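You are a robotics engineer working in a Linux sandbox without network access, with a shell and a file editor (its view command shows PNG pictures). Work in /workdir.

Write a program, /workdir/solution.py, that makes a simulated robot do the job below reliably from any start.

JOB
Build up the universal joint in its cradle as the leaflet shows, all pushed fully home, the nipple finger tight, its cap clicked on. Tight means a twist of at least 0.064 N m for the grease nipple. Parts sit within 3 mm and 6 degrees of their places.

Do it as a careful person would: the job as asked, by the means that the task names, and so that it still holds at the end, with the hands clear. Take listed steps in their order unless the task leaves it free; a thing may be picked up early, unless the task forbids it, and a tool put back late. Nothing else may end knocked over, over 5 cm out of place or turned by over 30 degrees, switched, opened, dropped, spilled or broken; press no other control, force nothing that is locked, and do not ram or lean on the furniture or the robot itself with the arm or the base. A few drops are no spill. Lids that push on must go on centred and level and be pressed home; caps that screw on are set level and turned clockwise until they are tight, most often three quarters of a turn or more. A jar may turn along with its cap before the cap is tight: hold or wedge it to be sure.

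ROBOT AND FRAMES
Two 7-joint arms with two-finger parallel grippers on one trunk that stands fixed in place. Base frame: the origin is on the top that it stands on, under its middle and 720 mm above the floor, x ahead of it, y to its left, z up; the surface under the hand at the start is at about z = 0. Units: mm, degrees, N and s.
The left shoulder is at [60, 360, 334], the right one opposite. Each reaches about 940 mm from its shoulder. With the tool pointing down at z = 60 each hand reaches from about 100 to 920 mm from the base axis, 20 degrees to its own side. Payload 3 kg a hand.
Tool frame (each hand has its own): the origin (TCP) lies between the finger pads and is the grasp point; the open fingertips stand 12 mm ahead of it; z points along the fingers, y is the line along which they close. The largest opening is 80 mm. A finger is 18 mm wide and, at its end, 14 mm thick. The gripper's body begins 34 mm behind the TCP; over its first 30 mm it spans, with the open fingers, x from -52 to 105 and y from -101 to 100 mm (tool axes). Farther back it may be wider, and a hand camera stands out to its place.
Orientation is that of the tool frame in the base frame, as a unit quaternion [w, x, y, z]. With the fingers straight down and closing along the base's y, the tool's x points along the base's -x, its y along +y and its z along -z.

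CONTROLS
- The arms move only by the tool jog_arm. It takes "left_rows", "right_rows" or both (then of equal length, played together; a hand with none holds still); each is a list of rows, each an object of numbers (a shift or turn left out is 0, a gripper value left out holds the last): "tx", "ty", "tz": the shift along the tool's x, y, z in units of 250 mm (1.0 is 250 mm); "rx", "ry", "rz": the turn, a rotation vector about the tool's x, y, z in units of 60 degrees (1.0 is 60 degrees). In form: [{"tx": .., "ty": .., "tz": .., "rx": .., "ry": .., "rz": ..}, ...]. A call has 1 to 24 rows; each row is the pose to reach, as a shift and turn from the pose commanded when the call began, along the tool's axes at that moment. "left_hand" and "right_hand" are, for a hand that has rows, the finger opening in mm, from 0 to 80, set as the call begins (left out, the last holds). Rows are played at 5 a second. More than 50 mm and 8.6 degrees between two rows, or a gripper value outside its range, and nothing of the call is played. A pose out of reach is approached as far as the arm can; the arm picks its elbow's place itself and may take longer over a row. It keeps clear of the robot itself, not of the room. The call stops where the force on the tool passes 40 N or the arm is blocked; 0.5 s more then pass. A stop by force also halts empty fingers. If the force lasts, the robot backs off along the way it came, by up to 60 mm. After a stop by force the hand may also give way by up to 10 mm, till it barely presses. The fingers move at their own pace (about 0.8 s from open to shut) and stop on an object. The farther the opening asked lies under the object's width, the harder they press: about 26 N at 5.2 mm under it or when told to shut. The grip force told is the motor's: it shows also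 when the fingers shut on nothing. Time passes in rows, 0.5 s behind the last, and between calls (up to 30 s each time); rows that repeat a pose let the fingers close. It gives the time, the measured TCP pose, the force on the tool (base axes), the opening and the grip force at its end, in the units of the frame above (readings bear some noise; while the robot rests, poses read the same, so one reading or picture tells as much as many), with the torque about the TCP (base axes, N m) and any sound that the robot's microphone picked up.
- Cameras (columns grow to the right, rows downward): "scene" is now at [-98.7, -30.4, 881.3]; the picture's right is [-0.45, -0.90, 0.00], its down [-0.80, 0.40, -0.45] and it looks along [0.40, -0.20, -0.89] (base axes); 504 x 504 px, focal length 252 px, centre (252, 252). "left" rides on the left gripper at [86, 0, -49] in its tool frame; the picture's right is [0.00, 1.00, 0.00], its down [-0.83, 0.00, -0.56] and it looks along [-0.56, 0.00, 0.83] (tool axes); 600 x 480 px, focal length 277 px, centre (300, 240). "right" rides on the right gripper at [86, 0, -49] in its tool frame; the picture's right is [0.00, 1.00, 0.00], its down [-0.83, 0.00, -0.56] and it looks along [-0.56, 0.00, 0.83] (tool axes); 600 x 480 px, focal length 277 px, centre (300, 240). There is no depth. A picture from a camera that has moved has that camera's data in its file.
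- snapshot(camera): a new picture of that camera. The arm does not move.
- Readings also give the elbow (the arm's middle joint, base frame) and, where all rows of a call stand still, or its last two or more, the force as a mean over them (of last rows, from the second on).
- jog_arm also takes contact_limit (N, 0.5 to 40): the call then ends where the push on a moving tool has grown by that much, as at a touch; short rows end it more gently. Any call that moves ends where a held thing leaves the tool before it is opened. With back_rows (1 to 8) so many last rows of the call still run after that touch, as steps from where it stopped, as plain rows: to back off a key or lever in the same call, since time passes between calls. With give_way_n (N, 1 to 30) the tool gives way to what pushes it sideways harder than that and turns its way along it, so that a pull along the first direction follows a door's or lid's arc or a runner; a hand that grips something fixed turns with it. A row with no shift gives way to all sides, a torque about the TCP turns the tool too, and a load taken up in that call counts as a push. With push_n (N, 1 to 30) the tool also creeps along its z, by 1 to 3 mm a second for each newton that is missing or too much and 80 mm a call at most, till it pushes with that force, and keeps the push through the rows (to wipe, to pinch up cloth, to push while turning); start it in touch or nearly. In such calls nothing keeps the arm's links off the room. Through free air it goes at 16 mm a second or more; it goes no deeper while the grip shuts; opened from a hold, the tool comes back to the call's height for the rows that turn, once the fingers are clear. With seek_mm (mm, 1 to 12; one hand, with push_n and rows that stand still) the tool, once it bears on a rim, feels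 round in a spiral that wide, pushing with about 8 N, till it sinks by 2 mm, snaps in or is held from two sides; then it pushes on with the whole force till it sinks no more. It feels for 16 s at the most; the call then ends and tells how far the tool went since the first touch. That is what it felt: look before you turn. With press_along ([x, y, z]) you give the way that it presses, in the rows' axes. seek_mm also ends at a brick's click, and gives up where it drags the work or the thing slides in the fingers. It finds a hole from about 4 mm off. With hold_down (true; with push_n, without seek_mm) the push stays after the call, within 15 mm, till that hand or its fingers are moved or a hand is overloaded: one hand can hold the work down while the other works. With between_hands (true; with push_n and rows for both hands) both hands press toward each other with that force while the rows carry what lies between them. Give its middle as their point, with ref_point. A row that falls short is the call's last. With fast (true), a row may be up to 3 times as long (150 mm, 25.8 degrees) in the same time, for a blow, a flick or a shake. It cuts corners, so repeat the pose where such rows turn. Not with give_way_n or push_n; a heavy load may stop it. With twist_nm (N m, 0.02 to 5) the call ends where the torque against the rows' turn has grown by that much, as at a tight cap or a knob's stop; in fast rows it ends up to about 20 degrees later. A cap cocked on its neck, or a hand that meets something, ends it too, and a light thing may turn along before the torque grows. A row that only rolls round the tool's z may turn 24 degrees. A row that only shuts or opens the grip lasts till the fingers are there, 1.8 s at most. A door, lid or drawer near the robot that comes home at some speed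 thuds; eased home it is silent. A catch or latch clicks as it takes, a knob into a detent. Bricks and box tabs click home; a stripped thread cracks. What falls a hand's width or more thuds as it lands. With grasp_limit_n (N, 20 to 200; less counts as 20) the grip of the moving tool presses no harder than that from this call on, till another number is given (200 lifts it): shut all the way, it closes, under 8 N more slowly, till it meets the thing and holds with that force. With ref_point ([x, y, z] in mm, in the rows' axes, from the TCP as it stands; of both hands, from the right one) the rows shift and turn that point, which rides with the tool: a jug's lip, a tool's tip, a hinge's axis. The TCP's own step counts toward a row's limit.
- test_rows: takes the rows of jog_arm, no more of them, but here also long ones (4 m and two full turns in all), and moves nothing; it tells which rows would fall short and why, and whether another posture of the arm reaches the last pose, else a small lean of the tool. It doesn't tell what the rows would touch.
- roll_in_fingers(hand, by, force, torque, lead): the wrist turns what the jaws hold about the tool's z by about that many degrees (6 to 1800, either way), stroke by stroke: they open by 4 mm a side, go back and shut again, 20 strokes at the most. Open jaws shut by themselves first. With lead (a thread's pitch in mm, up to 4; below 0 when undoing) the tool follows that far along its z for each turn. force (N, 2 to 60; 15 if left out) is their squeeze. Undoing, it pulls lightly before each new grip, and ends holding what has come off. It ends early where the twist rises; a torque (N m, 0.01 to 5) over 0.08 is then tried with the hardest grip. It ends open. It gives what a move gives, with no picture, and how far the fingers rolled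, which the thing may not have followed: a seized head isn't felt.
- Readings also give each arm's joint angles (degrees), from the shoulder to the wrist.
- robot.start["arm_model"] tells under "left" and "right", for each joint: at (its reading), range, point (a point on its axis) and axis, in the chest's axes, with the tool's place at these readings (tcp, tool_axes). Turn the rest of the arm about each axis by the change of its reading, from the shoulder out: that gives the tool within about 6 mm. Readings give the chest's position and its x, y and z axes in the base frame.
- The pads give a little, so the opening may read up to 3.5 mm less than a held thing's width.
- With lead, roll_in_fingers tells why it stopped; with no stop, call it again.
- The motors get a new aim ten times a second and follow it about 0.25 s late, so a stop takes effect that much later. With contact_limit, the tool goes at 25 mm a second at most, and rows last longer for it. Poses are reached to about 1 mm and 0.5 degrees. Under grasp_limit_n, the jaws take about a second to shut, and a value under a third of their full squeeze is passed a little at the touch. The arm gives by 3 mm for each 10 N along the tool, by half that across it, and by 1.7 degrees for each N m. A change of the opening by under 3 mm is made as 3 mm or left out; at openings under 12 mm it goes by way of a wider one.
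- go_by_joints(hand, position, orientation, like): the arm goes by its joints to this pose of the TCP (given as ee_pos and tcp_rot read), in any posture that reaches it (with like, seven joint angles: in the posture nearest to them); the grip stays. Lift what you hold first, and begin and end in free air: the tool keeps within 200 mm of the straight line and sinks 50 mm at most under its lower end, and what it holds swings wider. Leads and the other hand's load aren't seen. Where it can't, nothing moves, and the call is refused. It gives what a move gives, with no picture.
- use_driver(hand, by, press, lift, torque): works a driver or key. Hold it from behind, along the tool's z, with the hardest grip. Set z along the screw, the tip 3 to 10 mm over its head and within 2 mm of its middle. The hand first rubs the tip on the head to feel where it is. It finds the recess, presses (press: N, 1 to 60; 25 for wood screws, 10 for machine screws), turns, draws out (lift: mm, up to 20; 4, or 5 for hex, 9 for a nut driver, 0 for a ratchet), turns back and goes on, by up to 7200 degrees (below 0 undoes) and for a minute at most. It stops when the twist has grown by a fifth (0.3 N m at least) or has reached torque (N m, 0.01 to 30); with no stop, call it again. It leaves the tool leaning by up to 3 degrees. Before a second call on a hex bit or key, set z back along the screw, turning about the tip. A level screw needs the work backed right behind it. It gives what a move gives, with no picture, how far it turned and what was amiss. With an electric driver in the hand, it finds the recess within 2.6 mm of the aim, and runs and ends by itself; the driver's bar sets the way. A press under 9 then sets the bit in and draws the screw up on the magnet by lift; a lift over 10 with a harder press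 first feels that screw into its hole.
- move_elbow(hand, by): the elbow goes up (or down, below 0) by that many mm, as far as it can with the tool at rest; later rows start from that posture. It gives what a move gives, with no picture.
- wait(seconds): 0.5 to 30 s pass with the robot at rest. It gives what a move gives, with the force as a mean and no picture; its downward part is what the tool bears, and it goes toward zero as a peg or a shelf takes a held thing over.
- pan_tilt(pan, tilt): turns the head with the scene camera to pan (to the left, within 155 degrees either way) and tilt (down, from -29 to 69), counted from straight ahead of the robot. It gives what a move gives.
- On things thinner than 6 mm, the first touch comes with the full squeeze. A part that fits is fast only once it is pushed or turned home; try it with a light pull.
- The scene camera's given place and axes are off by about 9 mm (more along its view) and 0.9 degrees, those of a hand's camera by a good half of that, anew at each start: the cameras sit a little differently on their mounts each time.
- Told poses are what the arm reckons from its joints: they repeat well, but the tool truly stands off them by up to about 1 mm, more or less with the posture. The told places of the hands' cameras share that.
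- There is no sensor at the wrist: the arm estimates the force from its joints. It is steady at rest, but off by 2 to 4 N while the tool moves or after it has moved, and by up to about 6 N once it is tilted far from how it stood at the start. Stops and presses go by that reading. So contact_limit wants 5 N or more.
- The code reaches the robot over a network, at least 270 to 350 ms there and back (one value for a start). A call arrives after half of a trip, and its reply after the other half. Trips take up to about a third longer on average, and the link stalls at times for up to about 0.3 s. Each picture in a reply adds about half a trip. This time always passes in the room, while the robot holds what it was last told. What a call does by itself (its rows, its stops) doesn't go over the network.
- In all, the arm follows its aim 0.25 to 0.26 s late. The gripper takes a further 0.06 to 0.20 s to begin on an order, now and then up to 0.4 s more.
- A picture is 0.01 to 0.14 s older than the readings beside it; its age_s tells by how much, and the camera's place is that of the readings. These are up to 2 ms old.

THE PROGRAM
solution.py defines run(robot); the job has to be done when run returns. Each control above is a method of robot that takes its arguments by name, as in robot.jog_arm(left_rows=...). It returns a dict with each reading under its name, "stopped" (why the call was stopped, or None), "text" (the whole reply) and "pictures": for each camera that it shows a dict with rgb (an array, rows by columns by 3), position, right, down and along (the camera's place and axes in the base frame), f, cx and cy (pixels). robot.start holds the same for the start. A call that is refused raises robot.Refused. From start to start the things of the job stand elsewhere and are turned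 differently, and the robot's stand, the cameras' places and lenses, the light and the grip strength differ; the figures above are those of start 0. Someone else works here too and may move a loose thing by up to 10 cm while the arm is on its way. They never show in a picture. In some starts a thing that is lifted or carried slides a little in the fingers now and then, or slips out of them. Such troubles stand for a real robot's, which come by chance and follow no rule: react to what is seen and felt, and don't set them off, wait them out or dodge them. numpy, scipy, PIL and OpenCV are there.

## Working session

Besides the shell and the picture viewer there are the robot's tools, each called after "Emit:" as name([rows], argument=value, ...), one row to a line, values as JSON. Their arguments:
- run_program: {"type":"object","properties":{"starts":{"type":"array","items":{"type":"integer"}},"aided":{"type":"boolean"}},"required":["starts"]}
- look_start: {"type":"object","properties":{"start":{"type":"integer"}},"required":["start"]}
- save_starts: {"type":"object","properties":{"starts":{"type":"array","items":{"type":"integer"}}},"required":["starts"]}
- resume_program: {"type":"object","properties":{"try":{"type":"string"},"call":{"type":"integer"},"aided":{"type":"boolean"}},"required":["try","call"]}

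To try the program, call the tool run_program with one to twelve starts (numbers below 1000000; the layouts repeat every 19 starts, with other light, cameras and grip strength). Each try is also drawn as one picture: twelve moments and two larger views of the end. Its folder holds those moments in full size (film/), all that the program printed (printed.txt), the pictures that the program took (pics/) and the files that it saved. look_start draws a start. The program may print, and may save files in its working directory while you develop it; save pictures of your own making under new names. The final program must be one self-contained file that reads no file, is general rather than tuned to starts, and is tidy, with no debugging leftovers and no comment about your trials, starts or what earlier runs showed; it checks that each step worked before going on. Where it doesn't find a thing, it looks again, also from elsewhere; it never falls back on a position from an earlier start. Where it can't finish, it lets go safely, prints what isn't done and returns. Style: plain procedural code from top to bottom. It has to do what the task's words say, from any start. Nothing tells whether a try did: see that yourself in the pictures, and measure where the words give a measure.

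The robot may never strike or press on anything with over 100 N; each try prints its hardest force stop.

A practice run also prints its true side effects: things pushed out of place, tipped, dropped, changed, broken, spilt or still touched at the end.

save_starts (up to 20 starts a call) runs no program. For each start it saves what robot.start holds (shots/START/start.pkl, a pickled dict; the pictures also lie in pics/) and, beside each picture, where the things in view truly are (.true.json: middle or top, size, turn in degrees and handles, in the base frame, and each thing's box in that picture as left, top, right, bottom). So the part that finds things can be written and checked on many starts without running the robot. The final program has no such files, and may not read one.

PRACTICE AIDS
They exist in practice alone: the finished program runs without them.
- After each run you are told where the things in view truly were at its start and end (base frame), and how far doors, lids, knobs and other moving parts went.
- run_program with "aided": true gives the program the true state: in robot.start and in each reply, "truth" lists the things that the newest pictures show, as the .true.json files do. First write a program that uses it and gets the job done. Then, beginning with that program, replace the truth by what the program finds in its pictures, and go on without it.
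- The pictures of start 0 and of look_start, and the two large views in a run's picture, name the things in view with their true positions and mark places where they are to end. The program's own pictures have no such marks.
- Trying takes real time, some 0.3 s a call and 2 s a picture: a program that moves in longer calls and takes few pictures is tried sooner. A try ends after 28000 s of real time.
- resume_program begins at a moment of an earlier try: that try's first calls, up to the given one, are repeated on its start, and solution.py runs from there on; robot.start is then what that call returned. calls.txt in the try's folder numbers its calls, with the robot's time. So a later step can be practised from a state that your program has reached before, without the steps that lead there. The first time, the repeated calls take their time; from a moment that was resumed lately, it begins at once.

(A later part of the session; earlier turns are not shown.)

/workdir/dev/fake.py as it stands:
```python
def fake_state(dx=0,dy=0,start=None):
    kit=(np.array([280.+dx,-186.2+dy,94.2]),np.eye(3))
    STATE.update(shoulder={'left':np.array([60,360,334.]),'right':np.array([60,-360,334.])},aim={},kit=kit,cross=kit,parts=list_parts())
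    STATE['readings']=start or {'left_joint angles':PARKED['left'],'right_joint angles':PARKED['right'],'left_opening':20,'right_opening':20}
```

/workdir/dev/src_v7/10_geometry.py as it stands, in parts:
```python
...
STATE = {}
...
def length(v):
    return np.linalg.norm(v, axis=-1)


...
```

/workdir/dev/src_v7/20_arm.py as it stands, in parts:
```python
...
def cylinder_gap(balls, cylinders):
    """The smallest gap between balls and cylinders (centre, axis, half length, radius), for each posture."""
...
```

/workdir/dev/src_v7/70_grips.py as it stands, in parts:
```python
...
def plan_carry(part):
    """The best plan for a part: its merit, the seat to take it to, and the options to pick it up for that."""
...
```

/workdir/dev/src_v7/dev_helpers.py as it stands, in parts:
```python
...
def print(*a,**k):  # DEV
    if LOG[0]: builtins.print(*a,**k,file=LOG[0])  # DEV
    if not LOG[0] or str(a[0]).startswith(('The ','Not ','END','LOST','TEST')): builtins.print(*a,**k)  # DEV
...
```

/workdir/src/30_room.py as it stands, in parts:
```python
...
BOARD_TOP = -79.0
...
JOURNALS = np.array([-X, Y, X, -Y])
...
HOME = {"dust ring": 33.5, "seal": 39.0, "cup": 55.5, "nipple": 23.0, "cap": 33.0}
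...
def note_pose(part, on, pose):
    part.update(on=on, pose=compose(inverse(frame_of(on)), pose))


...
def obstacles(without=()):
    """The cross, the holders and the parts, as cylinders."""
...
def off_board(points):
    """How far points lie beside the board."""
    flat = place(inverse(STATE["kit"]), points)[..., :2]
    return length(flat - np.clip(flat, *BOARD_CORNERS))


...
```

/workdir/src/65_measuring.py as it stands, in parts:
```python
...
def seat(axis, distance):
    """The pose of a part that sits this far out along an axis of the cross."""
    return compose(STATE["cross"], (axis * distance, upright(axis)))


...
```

```bash
cd /workdir; cat > dev/t_cap5.py <<'EOF'
exec(open('/workdir/dev/dv.py').read())
import builtins
L={0:((280,-186),(422,-434)),1:((330,-236),(462,-355)),2:((317,-262),(376,-238)),3:((330,-186),(180,-316)),4:((317,-311),(317,-233)),5:((280,-186),(432,-342)),6:((330,-236),(309,-311)),7:((330,-186),(429,-305)),8:((280,-186),(353,-173)),9:((330,-236),(404,-350)),10:((330,-236),(499,-458)),11:((280,-236),(266,-323)),12:((330,-186),(452,-298)),13:((330,-236),(387,-490)),14:((330,-186),(216,-373)),15:((330,-286),(396,-324)),16:((280,-186),(337,-380)),17:((330,-236),(408,-307)),18:((330,-186),(478,-354))}
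for k in range(int(sys.argv[1]),19,2):
  (x,y),c=L[k]; out=[]
  for d in ((0,0),(70,0),(-70,0),(0,70),(0,-70)):
    fake_state(x-280,y+186); STATE['tried']=[]
    cap=STATE['parts'][-1]; nip=STATE['parts'][-2]
    for j,p in enumerate(STATE['parts'][:-1]):
        ax=Z if p is nip else JOURNALS[j%4]
        note_pose(p,'cross',seat(ax,HOME[p['kind']])); p['seat']=ax
    p=np.r_[np.add(c,d),STATE['kit'][0][2]+BOARD_TOP+7]; p[2]-=15*(off_board(p)>0)
    if cylinder_gap((p[None,None],np.array([7.])),obstacles([cap]))[0]<0 or length(p[:2]-[x,y])<50: out.append('   --  '); continue
    note_pose(cap,'kit',(p,np.eye(3))); cap['goal']=Z
    m,ax,opts=plan_carry(cap)
    out.append(f"{m:5.2f}{max(opts,key=lambda o:o[0])[1][0]}{'D' if ax is None else ' '}" if opts else ' NONE  ')
  builtins.print(k,*out,flush=True)
EOF
(python3 dev/t_cap5.py 0 > /tmp/a0 & python3 dev/t_cap5.py 1 > /tmp/a1; wait); cat /tmp/a0 /tmp/a1 | sort -n
```

```text
0  0.92r   0.83r   0.95r   1.12l   0.84r 
1  1.07r   1.02r   1.05r   1.11l   1.06r 
2  0.75r   1.15l     --    1.16l   0.95r 
3  0.18l     --    NONE    0.79l  -0.50l 
4  0.77r   1.16l   1.16l   0.95r     --  
5  1.13l   0.83r   1.26l   1.29l   0.93r 
6  0.04r   1.06r  -0.29l     --    1.02l 
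7  1.28l   1.03r   1.01l   1.10r   1.12l 
8  0.69r   1.17l     --    1.17l   1.04l 
9  1.07r   1.07l   0.54r   0.92r   1.07r 
10  1.02r   0.97r   1.07r   1.02r   1.02r 
11 -0.04r   0.92r   NONE      --   -1.30lD
12  1.26l   1.12l   0.97r   1.14l   1.09r 
13  1.06r   1.06r   0.90r   1.07r   1.04r 
14  1.02l   1.25l   NONE    0.90l   0.43r 
15  0.94r   0.92r     --    0.95r   0.95r 
16  1.12l   1.11l   1.15l   1.12l   0.94r 
17  1.06r   1.07r   0.13r   0.74r   0.94r 
18  1.09r   1.02r   1.11l   1.26l   1.09r 
```

```bash
cd /workdir; grep -an "^STEP\|has slipped" runs/045_start3043/log.txt | cut -c1-120 | head -24; awk '/^STEP nipple/{f=1} /^STEP cap/{exit} f' runs/045_start3043/log.txt | grep -av goq | cut -c1-200
```

```text
31:STEP dust ring [-1. -0. -0.] None kit 37.1 calls 24
40:STEP dust ring [-1. -0. -0.] [-1. -0. -0.] left 59.1 calls 31
57:STEP dust ring [-1. -0. -0.] [-1. -0. -0.] cross 82.8 calls 43
68:STEP dust ring [0. 1. 0.] None kit 99.2 calls 51
77:STEP dust ring [0. 1. 0.] [0. 1. 0.] left 113.5 calls 58
79:The dust ring has slipped out of the fingers.
81:STEP dust ring [0. 1. 0.] [0. 1. 0.] None 115.6 calls 59
92:STEP dust ring [0. 1. 0.] [0. 1. 0.] kit 137.8 calls 71
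102:STEP dust ring [0. 1. 0.] None left 169.1 calls 79
110:STEP dust ring [0. 1. 0.] None None 185.5 calls 86
121:STEP dust ring [0. 1. 0.] None kit 207.5 calls 98
129:STEP dust ring [0. 1. 0.] None left 236.8 calls 104
136:STEP dust ring [0. 1. 0.] None None 251.4 calls 110
147:STEP dust ring [0. 1. 0.] None kit 272.8 calls 122
155:STEP dust ring [0. 1. 0.] None left 303.2 calls 128
162:STEP dust ring [0. 1. 0.] None None 318.4 calls 134
173:STEP dust ring [0. 1. 0.] None kit 340.1 calls 146
184:STEP dust ring [0. 1. 0.] None right 376.6 calls 155
192:STEP dust ring [0. 1. 0.] None None 396.1 calls 162
204:STEP dust ring [0. 1. 0.] None kit 419.9 calls 175
218:STEP dust ring [0. 1. 0.] [0. 1. 0.] left 455.8 calls 187
233:STEP dust ring [0. 1. 0.] [0. 1. 0.] cross 476.1 calls 197
244:STEP dust ring [1. 0. 0.] None kit 492.9 calls 205
253:STEP dust ring [1. 0. 0.] [1. 0. 0.] left 505.5 calls 212
STEP nipple [0. 0. 1.] None kit 1009.4 calls 450
   plan [0. 0. 1.] 122 1.13 1.13
   begin right merit 1.04 at [ 432.7 -334.9   45. ] z [-0.43  0.25 -0.87] x [-0.75  0.43  0.5 ]
   resting v107 nipple [ 433.36 -335.33   33.84] [ 0.62 -0.38 -0.  ] [-0.  0.  1.]      support 0.91 contrast 0.99
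   jog r 1023.2 [433.3, -335.6, 45.1] e [-0.0, -0.3, 0.1, 0.3] F [-0.4, 1.0, -1.0] op 27.8 0.1 J [4, 20, -4, 141, 21, 48, 11]   
   jog r 1025.2 [433.4, -335.7, 45.2] e [0.1, -0.4, 0.2, 0.2] F [-0.4, 1.0, -1.0] op 14.2 20.7 J [4, 20, -4, 141, 21, 48, 11]   
   jog r 1027.3 [456.5, -349.2, 112.4] e [-0.4, -0.2, -0.3, 0.2] F [0.5, 1.6, -1.5] op 14.2 20.5 J [3, 12, -6, 138, 17, 59, 14]   
STEP nipple [0. 0. 1.] [0. 0. 1.] right 1027.3 calls 456
   begin right merit 0.76 at [ 328.6 -185.2  139.1] z [-0.01 -0.5  -0.86] x [-0.01 -0.86  0.5 ]
   held v108 nipple [-0.5   0.03  0.28] [-0.   0.2 -0. ]  0.56
   cross v108 [ 328.58 -186.4    92.36] [ 0.02  0.04 -0.68] 0.78
   jog r 1036.7 [329.1, -186.7, 139.1] e [0.4, -0.2, -0.1, 0.2] F [-0.4, 0.7, 0.4] op 14.2 21.1 J [50, -5, -8, 156, -28, 54, -26]   
   cross v109 [ 328.69 -186.31   92.44] [ 0.    0.02 -0.76] 0.79
   held v109 nipple [-0.08  0.02  0.14] [-0.   0.7 -0. ]  0.53
   jog r 1041.8 [329.4, -186.8, 134.1] e [0.6, -0.3, 4.1, 0.2] F [-0.8, 0.2, 0.4] op 14.1 21.6 J [50, -4, -8, 156, -28, 52, -25]   stopped in row 11 (right hand): the force on the tool changed by as m
   taken to 29.65 
   jog r 1043.1 [328.1, -186.4, 139.4] e [-0.7, 0.1, -0.1, 0.2] F [0.3, -0.8, -0.1] op 14.1 21.1 J [50, -6, -8, 157, -28, 53, -26]   
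   jog r 1045.0 [328.7, -157.0, 191.8] e [-0.5, 0.1, 0.1, 0.2] F [-1.3, 0.3, -2.6] op 14.1 20.7 J [52, -10, -6, 152, -23, 63, -28]   
STEP nipple [0. 0. 1.] [0. 0. 1.] right 1045.0 calls 465
   begin right merit 0.78 at [ 328.6 -186.5  139.5] z [-0.25 -0.42 -0.87] x [-0.44 -0.75  0.49]
   held v110 nipple [-0.21 -0.    0.33] [-0.  -0.1 -0. ]  0.83
   cross v110 [ 328.46 -185.93   92.3 ] [ 0.02  0.01 -0.47] 0.81
   jog r 1052.4 [328.4, -187.1, 139.3] e [-0.0, -0.9, -0.4, 0.2] F [-1.0, 0.7, -1.0] op 14.1 21.1 J [28, -2, 10, 152, -12, 58, -13]   
   cross v111 [ 328.37 -185.91   92.47] [ 0.05 -0.06 -0.49] 0.78
   held v111 nipple [-0.09 -0.01  0.17] [-0.   0.5 -0. ]  0.82
   jog r 1057.5 [328.7, -186.6, 134.3] e [0.5, -0.4, 3.7, 0.2] F [-1.2, -0.1, 0.3] op 14.1 20.7 J [28, -1, 10, 152, -12, 57, -13]   stopped in row 11 (right hand): the force on the tool changed by as 
   taken to 29.23 
   jog r 1058.9 [327.7, -185.6, 140.2] e [-0.5, 0.6, 0.1, 0.5] F [-1.1, 0.2, -1.5] op 14.1 20.7 J [28, -2, 10, 152, -12, 58, -13]   
   jog r 1060.8 [342.8, -160.5, 192.4] e [-0.2, 0.7, -0.2, 0.2] F [-1.0, -0.6, -0.9] op 14.1 21.4 J [28, -6, 11, 145, -9, 68, -14]   
STEP nipple [0. 0. 1.] [0. 0. 1.] right 1060.8 calls 473
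   begin right merit 0.77 at [ 328.  -186.   140.1] z [-0.48  0.   -0.87] x [-0.87  0.01  0.48]
   held v112 nipple [-0.2  -0.06  0.23] [0.1 0.2 0.1]  0.87
   cross v112 [ 328.16 -185.61   92.35] [ 0.01 -0.02 -0.03] 0.86
   jog r 1068.2 [327.6, -185.6, 140.0] e [-0.1, 0.0, -0.2, 0.2] F [0.1, 1.2, 1.7] op 14.1 21.2 J [44, -3, -17, 153, 14, 57, 17]   
   cross v113 [ 328.42 -185.67   92.6 ] [0.06 0.03 0.04] 0.84
   held v113 nipple [-0.14  0.01  0.13] [0.  0.2 0. ]  0.85
   jog r 1073.5 [328.1, -185.8, 134.8] e [0.2, -0.1, 3.6, 0.4] F [-0.7, 0.5, 2.6] op 14.1 21.3 J [44, -2, -17, 153, 15, 56, 16]   stopped in row 11 (right hand): the force on the tool changed by as mu
   taken to 29.13 
   jog r 1074.8 [327.6, -185.8, 140.4] e [-0.3, -0.1, -0.3, 0.4] F [-1.1, 1.1, 0.5] op 14.1 21.3 J [44, -4, -17, 154, 14, 56, 17]   
   jog r 1076.7 [356.6, -186.8, 193.6] e [-0.1, -0.7, 0.3, 0.4] F [0.2, -0.3, -0.8] op 14.1 21.1 J [42, -7, -18, 147, 11, 66, 19]   
STEP nipple [0. 0. 1.] None right 1076.7 calls 481
   begin right merit 0.78 at [ 432.2 -335.4   49.9] z [-0.42 -0.24 -0.88] x [-0.76 -0.44  0.48]
   held v114 nipple [-0.14  0.06  0.19] [-0.   0.2 -0. ]  0.81
   jog r 1083.4 [432.2, -335.2, 61.4] e [0.0, 0.3, 0.2, 0.1] F [-0.3, 0.2, 0.9] op 14.1 21.3 J [17, 17, -9, 142, -10, 48, -13]   
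   jog r 1089.2 [432.6, -335.8, 46.9] e [0.4, -0.3, -0.3, 0.1] F [-0.1, 0.9, 0.2] op 14.1 21.1 J [17, 20, -9, 141, -10, 46, -13]   
   jog r 1092.0 [457.5, -321.5, 100.3] e [0.5, -0.2, 0.4, 0.1] F [-0.4, 0.7, -1.1] op 24.0 0.2 J [18, 14, -8, 137, -9, 56, -14]   
STEP nipple [0. 0. 1.] None None 1092.0 calls 487
   begin right merit 0.97 at [ 360.4 -132.9  302.8] z [-0.28 -0.48 -0.83] x [-0.41 -0.72  0.56]
   kit [ 328.49 -185.4    94.76] [-0.08  0.06 -0.11] [0.88]
   begin left merit 0.89 at [ 323.7 -344.6  132.9] z [ 0.48 -0.28 -0.83] x [ 0.72 -0.41  0.56]
   jog l 1118.3 [323.4, -344.2, 132.6] e [-0.3, 0.4, -0.3, 0.1] F [2.0, -1.9, -0.8] op 80.0 0.0 J [67, 42, 4, 93, -56, 29, -94]   
   jog l 1121.9 [426.7, -370.0, 132.4] e [-0.3, -0.5, -0.5, 0.1] F [0.1, 0.0, -0.2] op 80.0 0.0 J [59, 53, 7, 75, -50, 31, -109]   
   jog l 1124.8 [438.0, -263.6, 132.9] e [0.1, 0.2, 0.0, 0.1] F [1.0, -2.4, -0.3] op 80.0 0.0 J [56, 38, 2, 101, -59, 19, -100]   
   examined [ 434. -336.   26.] [116, 117, 118] None [('grease nipple', [434.0, -336.0, 33.0], -30.0, 0)]
   loose nipple 0.9 [0.9, 0.7, 0.62] [ 434.  -336.3   33.7] [-0.01 -0.    1.  ] [0.86 0.83 0.85] [0.78 0.95 0.97]
STEP nipple [0. 0. 1.] None kit 1124.8 calls 504
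   plan [0. 0. 1.] 129 1.13 1.13
   begin left merit 1.10 at [ 434.  -336.3   44. ] z [ 0.26  0.   -0.96] x [ 0.96 -0.    0.26]
   resting v119 nipple [ 433.71 -336.08   33.66] [-0.31  0.2  -0.  ] [-0. -0.  1.]      support 0.88 contrast 0.98
   jog l 1145.1 [433.5, -336.4, 44.0] e [-0.2, -0.3, 0.0, 0.2] F [-0.1, -3.1, -0.7] op 27.4 0.1 J [66, 64, -3, 61, -15, 49, -106]   
   jog l 1146.8 [433.4, -336.3, 43.8] e [-0.3, -0.2, -0.2, 0.2] F [-0.3, -3.1, -0.5] op 16.0 21.1 J [66, 64, -3, 61, -15, 49, -106]   
   jog l 1148.8 [419.3, -335.6, 116.8] e [-0.3, 0.6, -0.3, 0.2] F [2.6, -2.4, -2.6] op 16.0 20.7 J [66, 55, -2, 68, -16, 52, -106]   
STEP nipple [0. 0. 1.] [0. 0. 1.] left 1148.8 calls 510
   begin left merit 0.85 at [ 327.8 -185.7  137.8] z [ 0.23  0.13 -0.97] x [0.84 0.48 0.26]
   held v120 nipple [0.46 0.04 0.52] [0.1 0.2 0. ]  0.77
   cross v120 [ 328.57 -186.12   93.14] [-0.04  0.03 -0.23] 0.81
   jog l 1157.7 [327.9, -186.5, 139.1] e [0.1, -0.0, 0.4, 0.2] F [1.6, -1.1, -0.2] op 16.0 21.0 J [72, 26, -6, 113, -17, 44, -70]   
   cross v121 [ 328.46 -186.2    93.54] [-0.08 -0.04 -0.2 ] 0.8
   held v121 nipple [-0.29 -0.02  0.21] [0.1 0.3 0. ]  0.76
   jog l 1163.4 [327.9, -186.6, 132.7] e [-0.0, -0.2, 2.9, 0.2] F [0.2, -0.5, 6.3] op 16.0 21.0 J [72, 27, -6, 113, -18, 44, -70]   
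   taken to 28.35 
   jog l 1166.7 [315.0, -193.8, 188.2] e [0.4, 0.0, 0.3, 0.2] F [0.7, -2.3, -2.6] op 24.0 0.1 J [73, 22, -4, 111, -17, 50, -70]   
   cross v122 [ 328.53 -186.02   92.9 ] [-0.03  0.02 -0.2 ] 0.83
   seated v122 nipple [0. 0. 1.] 28.35 tilt 0.2      support 0.90 contrast 0.86
STEP nipple [0. 0. 1.] [0. 0. 1.] cross 1166.7 calls 519
   begin left merit 0.98 at [ 328.6 -186.   144.7] z [-0. -0. -1.] x [ 0.5   0.86 -0.  ]
   cross v123 [ 328.41 -186.34   93.16] [-0.02  0.02 -0.25] 0.8
   seated v123 nipple [0. 0. 1.] 28.29 tilt 0.3      support 0.93 contrast 0.86
   jog l 1176.5 [328.8, -186.4, 130.0] e [0.4, -0.1, 0.1, 0.3] F [2.0, -0.9, -1.1] op 28.0 0.1 J [63, 26, 1, 114, -1, 40, -56]   
   roll l 1225.4 [329.4, -185.7, 127.1] e  F [-1.0, -0.2, 0.4] op 24.3 0.0 J [42, 28, 22, 114, -15, 41, -47]  {'fingers rolled': 720.0, 'strokes': 6} 
   roll l 1262.1 [329.0, -185.8, 125.9] e  F [-0.8, -1.9, 0.2] op 24.3 0.1 J [20, 37, 46, 112, -37, 47, -146]  {'fingers rolled': 483.0, 'strokes': 5} the twist at the wrist rose to the torque asked f
   jog l 1264.0 [329.6, -185.8, 185.9] e [0.3, 0.5, 0.0, 0.0] F [-0.1, -0.2, -0.7] op 24.3 0.1 J [16, 32, 51, 112, -31, 52, -149]   
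   cross v125 [ 328.37 -185.91   93.22] [-0.04 -0.04 -0.21] 0.76
   seated v125 nipple [0. 0. 1.] 23.74 tilt 0.2      support 0.82 contrast 0.86
   begin left merit 0.96 at [ 298.6 -132.   200.3] z [ 0.28 -0.48 -0.83] x [ 0.41 -0.72  0.56]
   cross v126 [ 328.82 -186.51   93.27] [-0.01  0.03 -0.23] 0.87
   seated v126 cup [-1. -0. -0.] 55.36 tilt 0.4      support 0.77 contrast 0.77
   cross v126 [ 328.83 -186.51   93.25] [-0.01  0.02 -0.23] 0.87
   seated v126 cup [1. 0. 0.] 55.65 tilt 0.5      support 0.84 contrast 0.84
   cross v126 [ 328.83 -186.51   93.25] [-0.01  0.02 -0.23] 0.87
   seated v126 cup [-0. -1. -0.] 55.56 tilt 0.4      support 0.86 contrast 0.86
   cross v126 [ 328.84 -186.5    93.22] [ 0.    0.02 -0.23] 0.87
   seated v126 cup [0. 1. 0.] 55.5 tilt 0.5      support 0.89 contrast 0.89
```

```bash
cd /workdir; ls; ls src dev; wc -l src/*; cat dev/build.sh
```

```text
__pycache__
a.png
dev
m1.png
m2.png
marks.pkl
pics
runs
shots
solution.py
src
start0
dev:
alt.py
altA.py
altB.py
altC.py
altD.py
altE.py
altF.py
ba.py
build.sh
cal_left0.pkl
cmp.sh
dv.py
e.py
e1.py
ed.py
edge.py
embed.py
ex.pkl
exp.sh
fake.py
geo2.py
geo_cross.py
geo_fing.py
ik.py
kin.py
layouts.py
lg.sh
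lib0.py
lib1.py
misses.py
mock.py
mock_all.sh
mont.py
mount0.pkl
show.py
sl.sh
src_v1
src_v2
src_v3
src_v4
src_v5
src_v6
src_v7
t.py
t_arm.py
t_c2.py
t_c3.py
t_cal.py
t_cap.py
t_cap2.py
t_cap3.py
t_cap4.py
t_cap5.py
t_col.py
t_col2.py
t_cover.py
t_cups.py
t_dbg.py
t_drag.py
t_ex.py
t_fing.py
t_held.py
t_kit.py
t_kit2.py
t_lens.py
t_loose.py
t_map.py
t_models.py
t_models2.py
t_models3.py
t_models4.py
t_mouth.py
t_neg.py
t_negcup.py
t_paint.py
t_poke.py
t_probe.py
t_rest.py
t_seal.py
t_share.py
t_slot.py
t_spot.py
t_spot2.py
t_spot3.py
t_spotcup.py
t_steel.py
t_wb.py
x.py
x_drop.py
x_probe.py
x_probe2.py
x_rand.py
x_run_rand.py
x_short.py
x_tol.py

src:
10_geometry.py
20_arm.py
30_room.py
40_motion.py
50_vision.py
55_models.py
60_finding.py
65_measuring.py
67_searching.py
70_grips.py
80_steps.py
90_run.py
dev_helpers.py
    75 src/10_geometry.py
   127 src/20_arm.py
   195 src/30_room.py
   261 src/40_motion.py
   228 src/50_vision.py
   109 src/55_models.py
   116 src/60_finding.py
   125 src/65_measuring.py
   141 src/67_searching.py
   307 src/70_grips.py
   341 src/80_steps.py
    69 src/90_run.py
    45 src/dev_helpers.py
  2139 total
#!/bin/bash
# dev/build.sh [final] [extra.py]
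cd /workdir
if [ "$1" = final ]; then
  cat src/[0-9]*.py | grep -v '# DEV$' | python3 -c "
import sys,re
s=sys.stdin.read()
s=re.sub(r'\n{4,}','\n\n\n',s).rstrip('\n')+'\n'
open('solution.py','w').write(s)"
else
  cat src/[0-8]*.py src/dev_helpers.py src/9*.py $1 > solution.py
fi
python3 -m py_compile solution.py
```

```bash
cd /workdir; grep -n "ENGAGED" src/*; grep -an "nipple.*taken to\|taken to" runs/04[0-5]*/log.txt | grep -a nipple | head -80
```

```text
src/67_searching.py:123:    if part["seat"] is not None and length(pose_of(part)[0] - seat(part["seat"], ENGAGED[kind])[0]) < 40:
src/67_searching.py:125:            if measure_cross(view) and measure_seated(view, part, HOME[kind] - 1.5, ENGAGED[kind] + 5, 0.1):
src/70_grips.py:12:ENGAGED = {"dust ring": 58.7, "seal": 58.7, "cup": 66.0, "nipple": 29.0, "cap": 37.0}
src/80_steps.py:180:    if part["on"] == hand and (distance > ENGAGED[kind] or unsnapped):
```

```bash
cd /workdir; cat src/70_grips.py
```

```text
# ---------------------------------------------------------------- ways to hold and to push a part
# A grip is a tool pose in the frame of the part.

SIDE_ON = np.column_stack([Z, Y, -X])
PUSH_OPENING = {"dust ring": 26.0, "seal": 26.0, "cup": 20.0, "cap": 0.0}

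# How far from the middle of the cross a part is still clear of its seat, from where on it stays when let go,
# and how far in the hand takes it.
CLEAR = {"dust ring": 71.0, "seal": 71.0, "cup": 82.0, "nipple": 35.0, "cap": 47.0}
ENGAGED = {"dust ring": 58.7, "seal": 58.7, "cup": 66.0, "nipple": 29.0, "cap": 37.0}
TAKEN_TO = {"dust ring": 54.0, "seal": 57.3, "cup": 53.0, "nipple": 25.5, "cap": 28.0}

# The angles from the upright at which a part may be set down outside a holder, the better first.
REST_PITCHES = {"dust ring": [(0, 180)], "seal": [(0, 180)], "cup": [(0,), (90,), (180,)],
                "nipple": [(0,), (90,)], "cap": [(0,), (90,), (180,)]}

FAIR_MERIT = 0.2
POOR_MERIT = -0.6


def squashes(kind, grip):
    """A seal that is held across goes oval, so it can be carried that way but not fitted."""
    return kind == "seal" and not is_pinch(grip)


def sweep(grip):
    """How far to one side of the hand a part stands; the closing finger sweeps it to the middle."""
    return abs(inverse(grip)[0][1])


def openings(kind, grip):
    """How far the fingers are opened to take a part, to let it go, and while they hold it."""
    width = width_in(kind, grip)
    return width + 12.5 + 2 * sweep(grip), width + (6.5 if is_pinch(grip) else 9.5), width - 11 * squashes(kind, grip)


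def both_ways(grips):
    return [spun(grip, angle) for grip in grips for angle in (0, 180)]


def tip_depth(tilt):
    """How far the lowest corner of the fingertips lies under the TCP when the tool leans."""
    return FINGERTIP * np.cos(np.radians(tilt)) + PAD_HALF_WIDTH * abs(np.sin(np.radians(tilt)))


def from_the_end(tip_height, tilts):
    """Grips from the outer end of a part, with the lowest corner of the fingertips at a height along it."""
    return both_ways((Z * (tip_height + tip_depth(tilt)), about(Y, tilt - 90) @ SIDE_ON) for tilt in tilts)


def grips_for(kind):
    """Rings are pinched by their wall, at one side; cups are held across, nipple and cap from above."""
    if kind in RINGS:
        return [compose(grip, (-X * 21.6, np.eye(3))) for grip in both_ways([spun((X * 7, SIDE_ON), 90)])]
    if kind == "cup":
        return both_ways((X * (tip_depth(tilt) - 9), about(Y, tilt) @ SIDE_ON) for tilt in range(-40, 1, 10))
    if kind == "nipple":
        return from_the_end(-3.5, [0, 15, 30, 45])
    leaning = [shifted(grip, X * 6) for grip in from_the_end(-5, [25, 40, 52])]
    aside = [shifted(grip, (7, side * 26, 0)) for grip in from_the_end(-5, [23]) for side in (-1, 1)]
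    return from_the_end(-5, [0, 15]) + leaning + aside


def stray_grips(part):
    """Grips across a part that lies anyhow, as low as the ground allows, with the tool upright or leaning."""
    centre, axes = pose_of(part)
    raised = over_cross(centre)
    low = centre - Z * min(7, centre[2] - on_ground(centre)[2] - (1.5 if raised else 0.8))
    leans = (0, 25, 35, 43, 50) + (65, 75) * bool(raised)
    grasps = []
    for side, lean in itertools.product((-axes[:, 1], axes[:, 1])[:1 if abs(axes[2, 2]) > 0.98 else 2], leans):
        ahead = unit(np.cross(side, Z))
        tool = np.column_stack([-ahead, np.cross(Z, ahead), -Z]) @ about(Y, -lean)
        # The lower corner of the fingertips comes under the middle of a ring, and short of it on thicker parts.
        short = 2 * PAD_HALF_WIDTH * np.cos(np.radians(lean)) - 8
        if part["kind"] in RINGS and lean:
            short = min(short, 0)
        grasps.append((low - ahead * short - tool @ (PAD_HALF_WIDTH, 0, FINGERTIP), tool))
    camera_up = [grasp for grasp in both_ways(grasps) if grasp[1][2, 0] > -0.6]
    return [compose(inverse((centre, axes)), grasp) for grasp in camera_up]


def rescue_grips(kind, cover):
    """Grips of all sorts, across a part and along it, that hold a point of it this far inside the edge of the pads."""
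    span, wall = min(HALF[kind] - 0.5, WIDTH[kind] / 4), RADIUS[kind] - 3.5 if RADIUS[kind] > 10 else 0
    across = [(axes, np.outer([-span, span], Z)) for axes in about(Y, np.arange(0, 360, 15)) @ SIDE_ON]
    along = [(SIDE_ON @ about(Z, angle), circle(wall, 24)) for angle in (-90, 90)]
    return [[(min(points, key=lambda point: point @ axes @ (side, 0, 1))
              - axes @ (side * (PAD_HALF_WIDTH - cover), 0, FINGERTIP - cover), axes)
             for axes, points in sort for side in (-1, 0, 1)] for sort in (across, along)]


def pushes_for(kind):
    """Tool poses that touch a part's outer face: astride the journal, or with the fingertips on the cap."""
    if kind == "cap":
        return from_the_end(HALF[kind], [0, 15, 30])
    return both_ways([(X * 3.5 + Z * (HALF[kind] + PAD_HALF_WIDTH), SIDE_ON)])


def from_above(pose, grip, step, lean=56.6):
    """The angles by which a grip may be turned round a part so that the hand leans no more than this."""
    return [angle for angle in np.arange(0, 360, step)
            if angle_between(compose(spun(pose, angle), grip)[1][:, 2], -Z) < lean]


def lifting(grasp, lift):
    """The stroke that comes down to a grasp, lifts what it holds and backs away."""
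    free = shifted(grasp, Z * lift)
    return [backed(grasp, 60), grasp, free, backed(free, 55)]


def spins_round(kind, pose, grip):
    """The angles from which a grip can come down on a resting part."""
    step = 60 if kind == "nipple" else 7.5 if kind == "cup" else 15
    return from_above(pose, grip, step, 80 if over_cross(pose[0]) else 56.6)


def pick_strokes(kind, pose, grip):
    """Strokes that come down on a resting part and take it up."""
    strokes = []
    for angle in spins_round(kind, pose, grip):
        # A hand that leans sideways takes a cup higher up, to keep its lower finger off the frame.
        rise = min(13.5 * abs(np.sin(np.radians(angle))), 3.5) if kind == "cup" and abs(pose[1][2, 2]) < 0.5 else 0
        strokes.append(lifting(compose(spun(pose, angle), shifted(grip, X * rise)), 20))
    return strokes


def seat_strokes(axis, grip, outer, inner):
    """Strokes that come down beside a seat and then go in along it. The hand does not lean in over the cross."""
    strokes = []
    for angle in from_above(seat(axis, 0), grip, 30 if axis[2] else 15) if grip[1][2, 2] < 0.12 else []:
        start, end = (compose(spun(seat(axis, distance), angle), grip) for distance in (outer, inner))
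        strokes.append([backed(start, 40), start, end, backed(end, 60)])
    return strokes


def free_rests(part):
    """Groups of poses in which a part may be set down to be gripped anew, the better first.

    A ring that lies on top of the cross leaves room for the steep grip that it takes to stand it in a holder.
    The last groups lie a little over the ground, for grips in which the fingertips stand out beyond the part.
    """
    kind = part["kind"]
    holders = [compose(STATE["kit"], (centre, axes @ about(X, flip)))
               for centre, axes in holder_poses(kind) for flip in (0, 180)[:1 + (kind != "nipple")]]
    spots = on_ground(place(STATE["kit"], [(0, 0, 0)] if kind in RINGS else FREE_SPOTS))
    groups = [[rest for spot in spots for rest in resting_poses(kind, spot + Z * height, pitches, 90)]
              for height in (0, 7) for pitches in REST_PITCHES[kind]]
    taken = [pose_of(other)[0] for other in others(parts_on("kit"), [part])]
    return [[rest for rest in rests if all(length(rest[0] - centre) > 30 for centre in taken)]
            for rests in [holders] + groups]


def place_options(hand, part, axis, grip):
    """The options to put a part on a seat or, without an axis, to set it down."""
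    kind, fingers = part["kind"], openings(part["kind"], grip)[1:]
    grip = compose(grip, (inverse(grip)[0] * Y, np.eye(3)))
    if axis is not None:
        return ranked(hand, seat_strokes(axis, grip, CLEAR[kind], max(TAKEN_TO[kind], HOME[kind])), fingers, [part])
    for rank, rests in enumerate(free_rests(part)):
        ends = [shifted(compose(spun(rest, angle), grip), Z * 3)
                for rest in rests for angle in spins_round(kind, rest, grip)]
        options = ranked(hand, [[backed(end, 60), end] for end in ends], fingers, [part])
        if options:
            return [(merit - 0.7 * rank, *rest) for merit, *rest in options]
    return []


def ways_to_pick(part, grips, without=()):
    """For each hand and grip that can take a part from where it rests or hangs, the options to do so."""
    kind, pose, ways = part["kind"], pose_of(part), {}
    for hand, (number, grip) in itertools.product(HANDS, enumerate(grips)):
        if part["on"] == "cross":
            distance = distance_out(pose, part["seat"])
            strokes = [stroke[::-1] for stroke in seat_strokes(part["seat"], grip, CLEAR[kind], distance)]
        else:
            strokes = pick_strokes(kind, pose, grip)
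        options = ranked(hand, strokes, openings(kind, grip)[::2], [part, *without])
        if options:
            ways[hand, number] = [(merit - sweep(grip) / 200, *rest) for merit, *rest in options[:10]]
    return ways


def ways_to_place(part, axis, grips, holds):
    """For each of these hands and grips, the options to put a part down."""
    return {(hand, number): place_options(hand, part, axis, grips[number])[:10] for hand, number in holds}


def carries(picking, placing):
    """The options to pick a part up, each rated together with the best way to put it down afterwards."""
    return [(max(min(merit, put[0]) + (merit + put[0]) / 5 - effort(posture, put[3]) for put in placing[hold]),
             hand, stroke, posture)
            for hold in picking if placing[hold] for merit, hand, stroke, posture in picking[hold]]


def best_merit(options):
    return max([option[0] for option in options], default=-2)


def seats_for(part):
    """The goal of a part, then the free journals on which it could change hands or grips, then None for the board."""
    taken = [fitted["seat"] for fitted in parts_on("cross") if fitted["kind"] == part["kind"]]
    free = [axis for axis in JOURNALS if all(axis @ other < 1 for other in taken + [part["goal"]])]
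    return [part["goal"]] + ([] if part["goal"][2] else free) + [None]


def onward_merit(part, axis):
    """How well a part that hung on this journal could be taken on to its goal."""
    hung = {**part, "on": "cross", "seat": axis, "pose": (axis * TAKEN_TO[part["kind"]], upright(axis))}
    grips = grips_for(part["kind"])
    picking = ways_to_pick(hung, grips)
    return best_merit(carries(picking, ways_to_place(hung, part["goal"], grips, picking)))


def things_round(part):
    centre = pose_of(part)[0]
    return sorted(obstacles([part]), key=lambda thing: length(thing[0] - centre))[:40]


def open_ways(part):
    """Shifts along the board that nothing bars, each with the merit of picking the part up there, the best first."""
    centre, ways = pose_of(part)[0], []
    for way in circle(45, 12):
        end = resting_poses(part["kind"], on_ground(centre + way), [0], 360)[0]
        path = np.linspace(on_ground(centre + way * 0.4), on_ground(end[0]), 4)[None] + Z * 8
        if (off_board(np.vstack([centre, end[0] + circle(15, 4)])).max() == 0
                and cylinder_gap((path, np.full(4, RADIUS[part["kind"]] - 3)), things_round(part)) > 0):
            there = {**part, "pose": compose(inverse(STATE["kit"]), end)}
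            picking = ways_to_pick(there, stray_grips(there)[::2], [part])
            ways.append((best_merit(sum(picking.values(), [])), way))
    return sorted(ways, key=lambda way: -way[0])


def drag_options(part):
    """The options to set one fingertip on a part, or in the hole of a ring, and draw it out of a tight spot."""
    kind, (centre, axes), options = part["kind"], pose_of(part), []
    top, play = 2 * centre - on_ground(centre), 0
    if kind in RINGS and abs(axes[2, 2]) > 0.7:
        top, play = centre + Z * HALF[kind], 7
    presses = []
    for yaw, pitch, roll in itertools.product(range(0, 360, 15), range(-65, 66, 10), (-30, -15, -3, 3, 15, 30)):
        tool = about(Z, yaw) @ DOWN @ about(Y, pitch) @ about(X, roll)
        edge = tool @ (np.sign(-tool[2]) * (PAD_HALF_WIDTH, 46, FINGERTIP))
        presses.append((top - tool[:, 2] * [play, play, 0] - edge, tool))
    presses = [press for press, gap in zip(presses, grasp_gaps(presses, [80], things_round(part))[0]) if gap > 0]
    for worth, way in open_ways(part):
        strokes = [[backed(shifted(press, Z * 5), 50), press, shifted(press, way),
                    backed(shifted(press, way + Z * 8), 50)] for press in presses[::len(presses) // 80 + 1]]
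        options += [(min(merit, worth), *rest)
                    for hand in HANDS for merit, *rest in ranked(hand, strokes, [80], [part], 8)]
        if best_merit(options) > 0:
            break
    return options


def rescue_options(part):
    """The options to get a part out of a tight spot in any grip that will hold it, the firmer the better."""
    kind, pose, things, options = part["kind"], pose_of(part), things_round(part), []
    for cover in (6, 3.5, 2.5):
        for grips in rescue_grips(kind, cover):
            grasps = [compose(spun(pose, angle), grip) for grip in grips for angle in from_above(pose, grip, 15, 76)]
            fingers = np.add(width_in(kind, grips[0]), (0, 6))
            raised = [shifted(grasp, Z * 12) for grasp in grasps]
            gaps = grasp_gaps(grasps + raised, fingers, things)[0] if grasps else []
            strokes = [lifting(grasp, 12 if raised_gap > 0 else 4)
                       for grasp, gap, raised_gap in zip(grasps, gaps, gaps[len(grasps):]) if gap > 0]
            options += [(merit - (6 - cover) / 8, *rest) for hand in HANDS
                        for merit, *rest in ranked(hand, strokes[::len(strokes) // 100 + 1], fingers, [part], 8)]
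        if best_merit(options) > FAIR_MERIT:
            break
    return options


def plan_carry(part):
    """The best plan for a part: its merit, the seat to take it to, and the options to pick it up for that."""
    hanging, plans = part["on"] == "cross", []
    for grips, drawback in [(grips_for(part["kind"]), 0), (stray_grips(part), 0.2)][:2 - hanging]:
        picking = ways_to_pick(part, grips)
        seats = seats_for(part)[:None if drawback or hanging else -1]
        for axis in [None] if squashes(part["kind"], grips[0]) else seats:
            options = carries(picking, ways_to_place(part, axis, grips, picking))
            merit, detour = best_merit(options), 0 if axis is part["goal"] else 0.5 if axis is None else 0.15
            if options and detour and axis is not None:
                merit = min(merit, onward_merit(part, axis))
            if merit > FAIR_MERIT - 0.4 * (hanging and not detour):
                return merit, axis, options
            plans.append((merit - drawback - detour if merit > -2 else -9, axis, options))
        if max(plan[0] for plan in plans) > -0.2:
            break
    if not hanging and max(plan[0] for plan in plans) < POOR_MERIT:
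        options = rescue_options(part)
        plans.append((best_merit(options) - 1.5 if options else -9, None, options))
    return max(plans, key=lambda plan: plan[0])


def share_out(parts):
    """These parts in the order of the journals that get them, so that the hardest carry is the easiest."""
    grips = grips_for(parts[0]["kind"])
    picking = [ways_to_pick(part, grips) for part in parts]
    placing = [ways_to_place(parts[0], axis, grips, set().union(*picking)) for axis in JOURNALS]
    table = np.array([[best_merit(carries(picks, puts)) for puts in placing] for picks in picking])
    print('   share', parts[0]["kind"], '\n', table.round(2))  # DEV
    table[:, 0] = np.maximum(table[:, 0], np.minimum(table[:, 1:].max(axis=1), FAIR_MERIT))
    orders = itertools.permutations(range(len(parts)))
    return [parts[k] for k in max(orders, key=lambda order: sorted(table[order, range(len(parts))].round(2)))]
```

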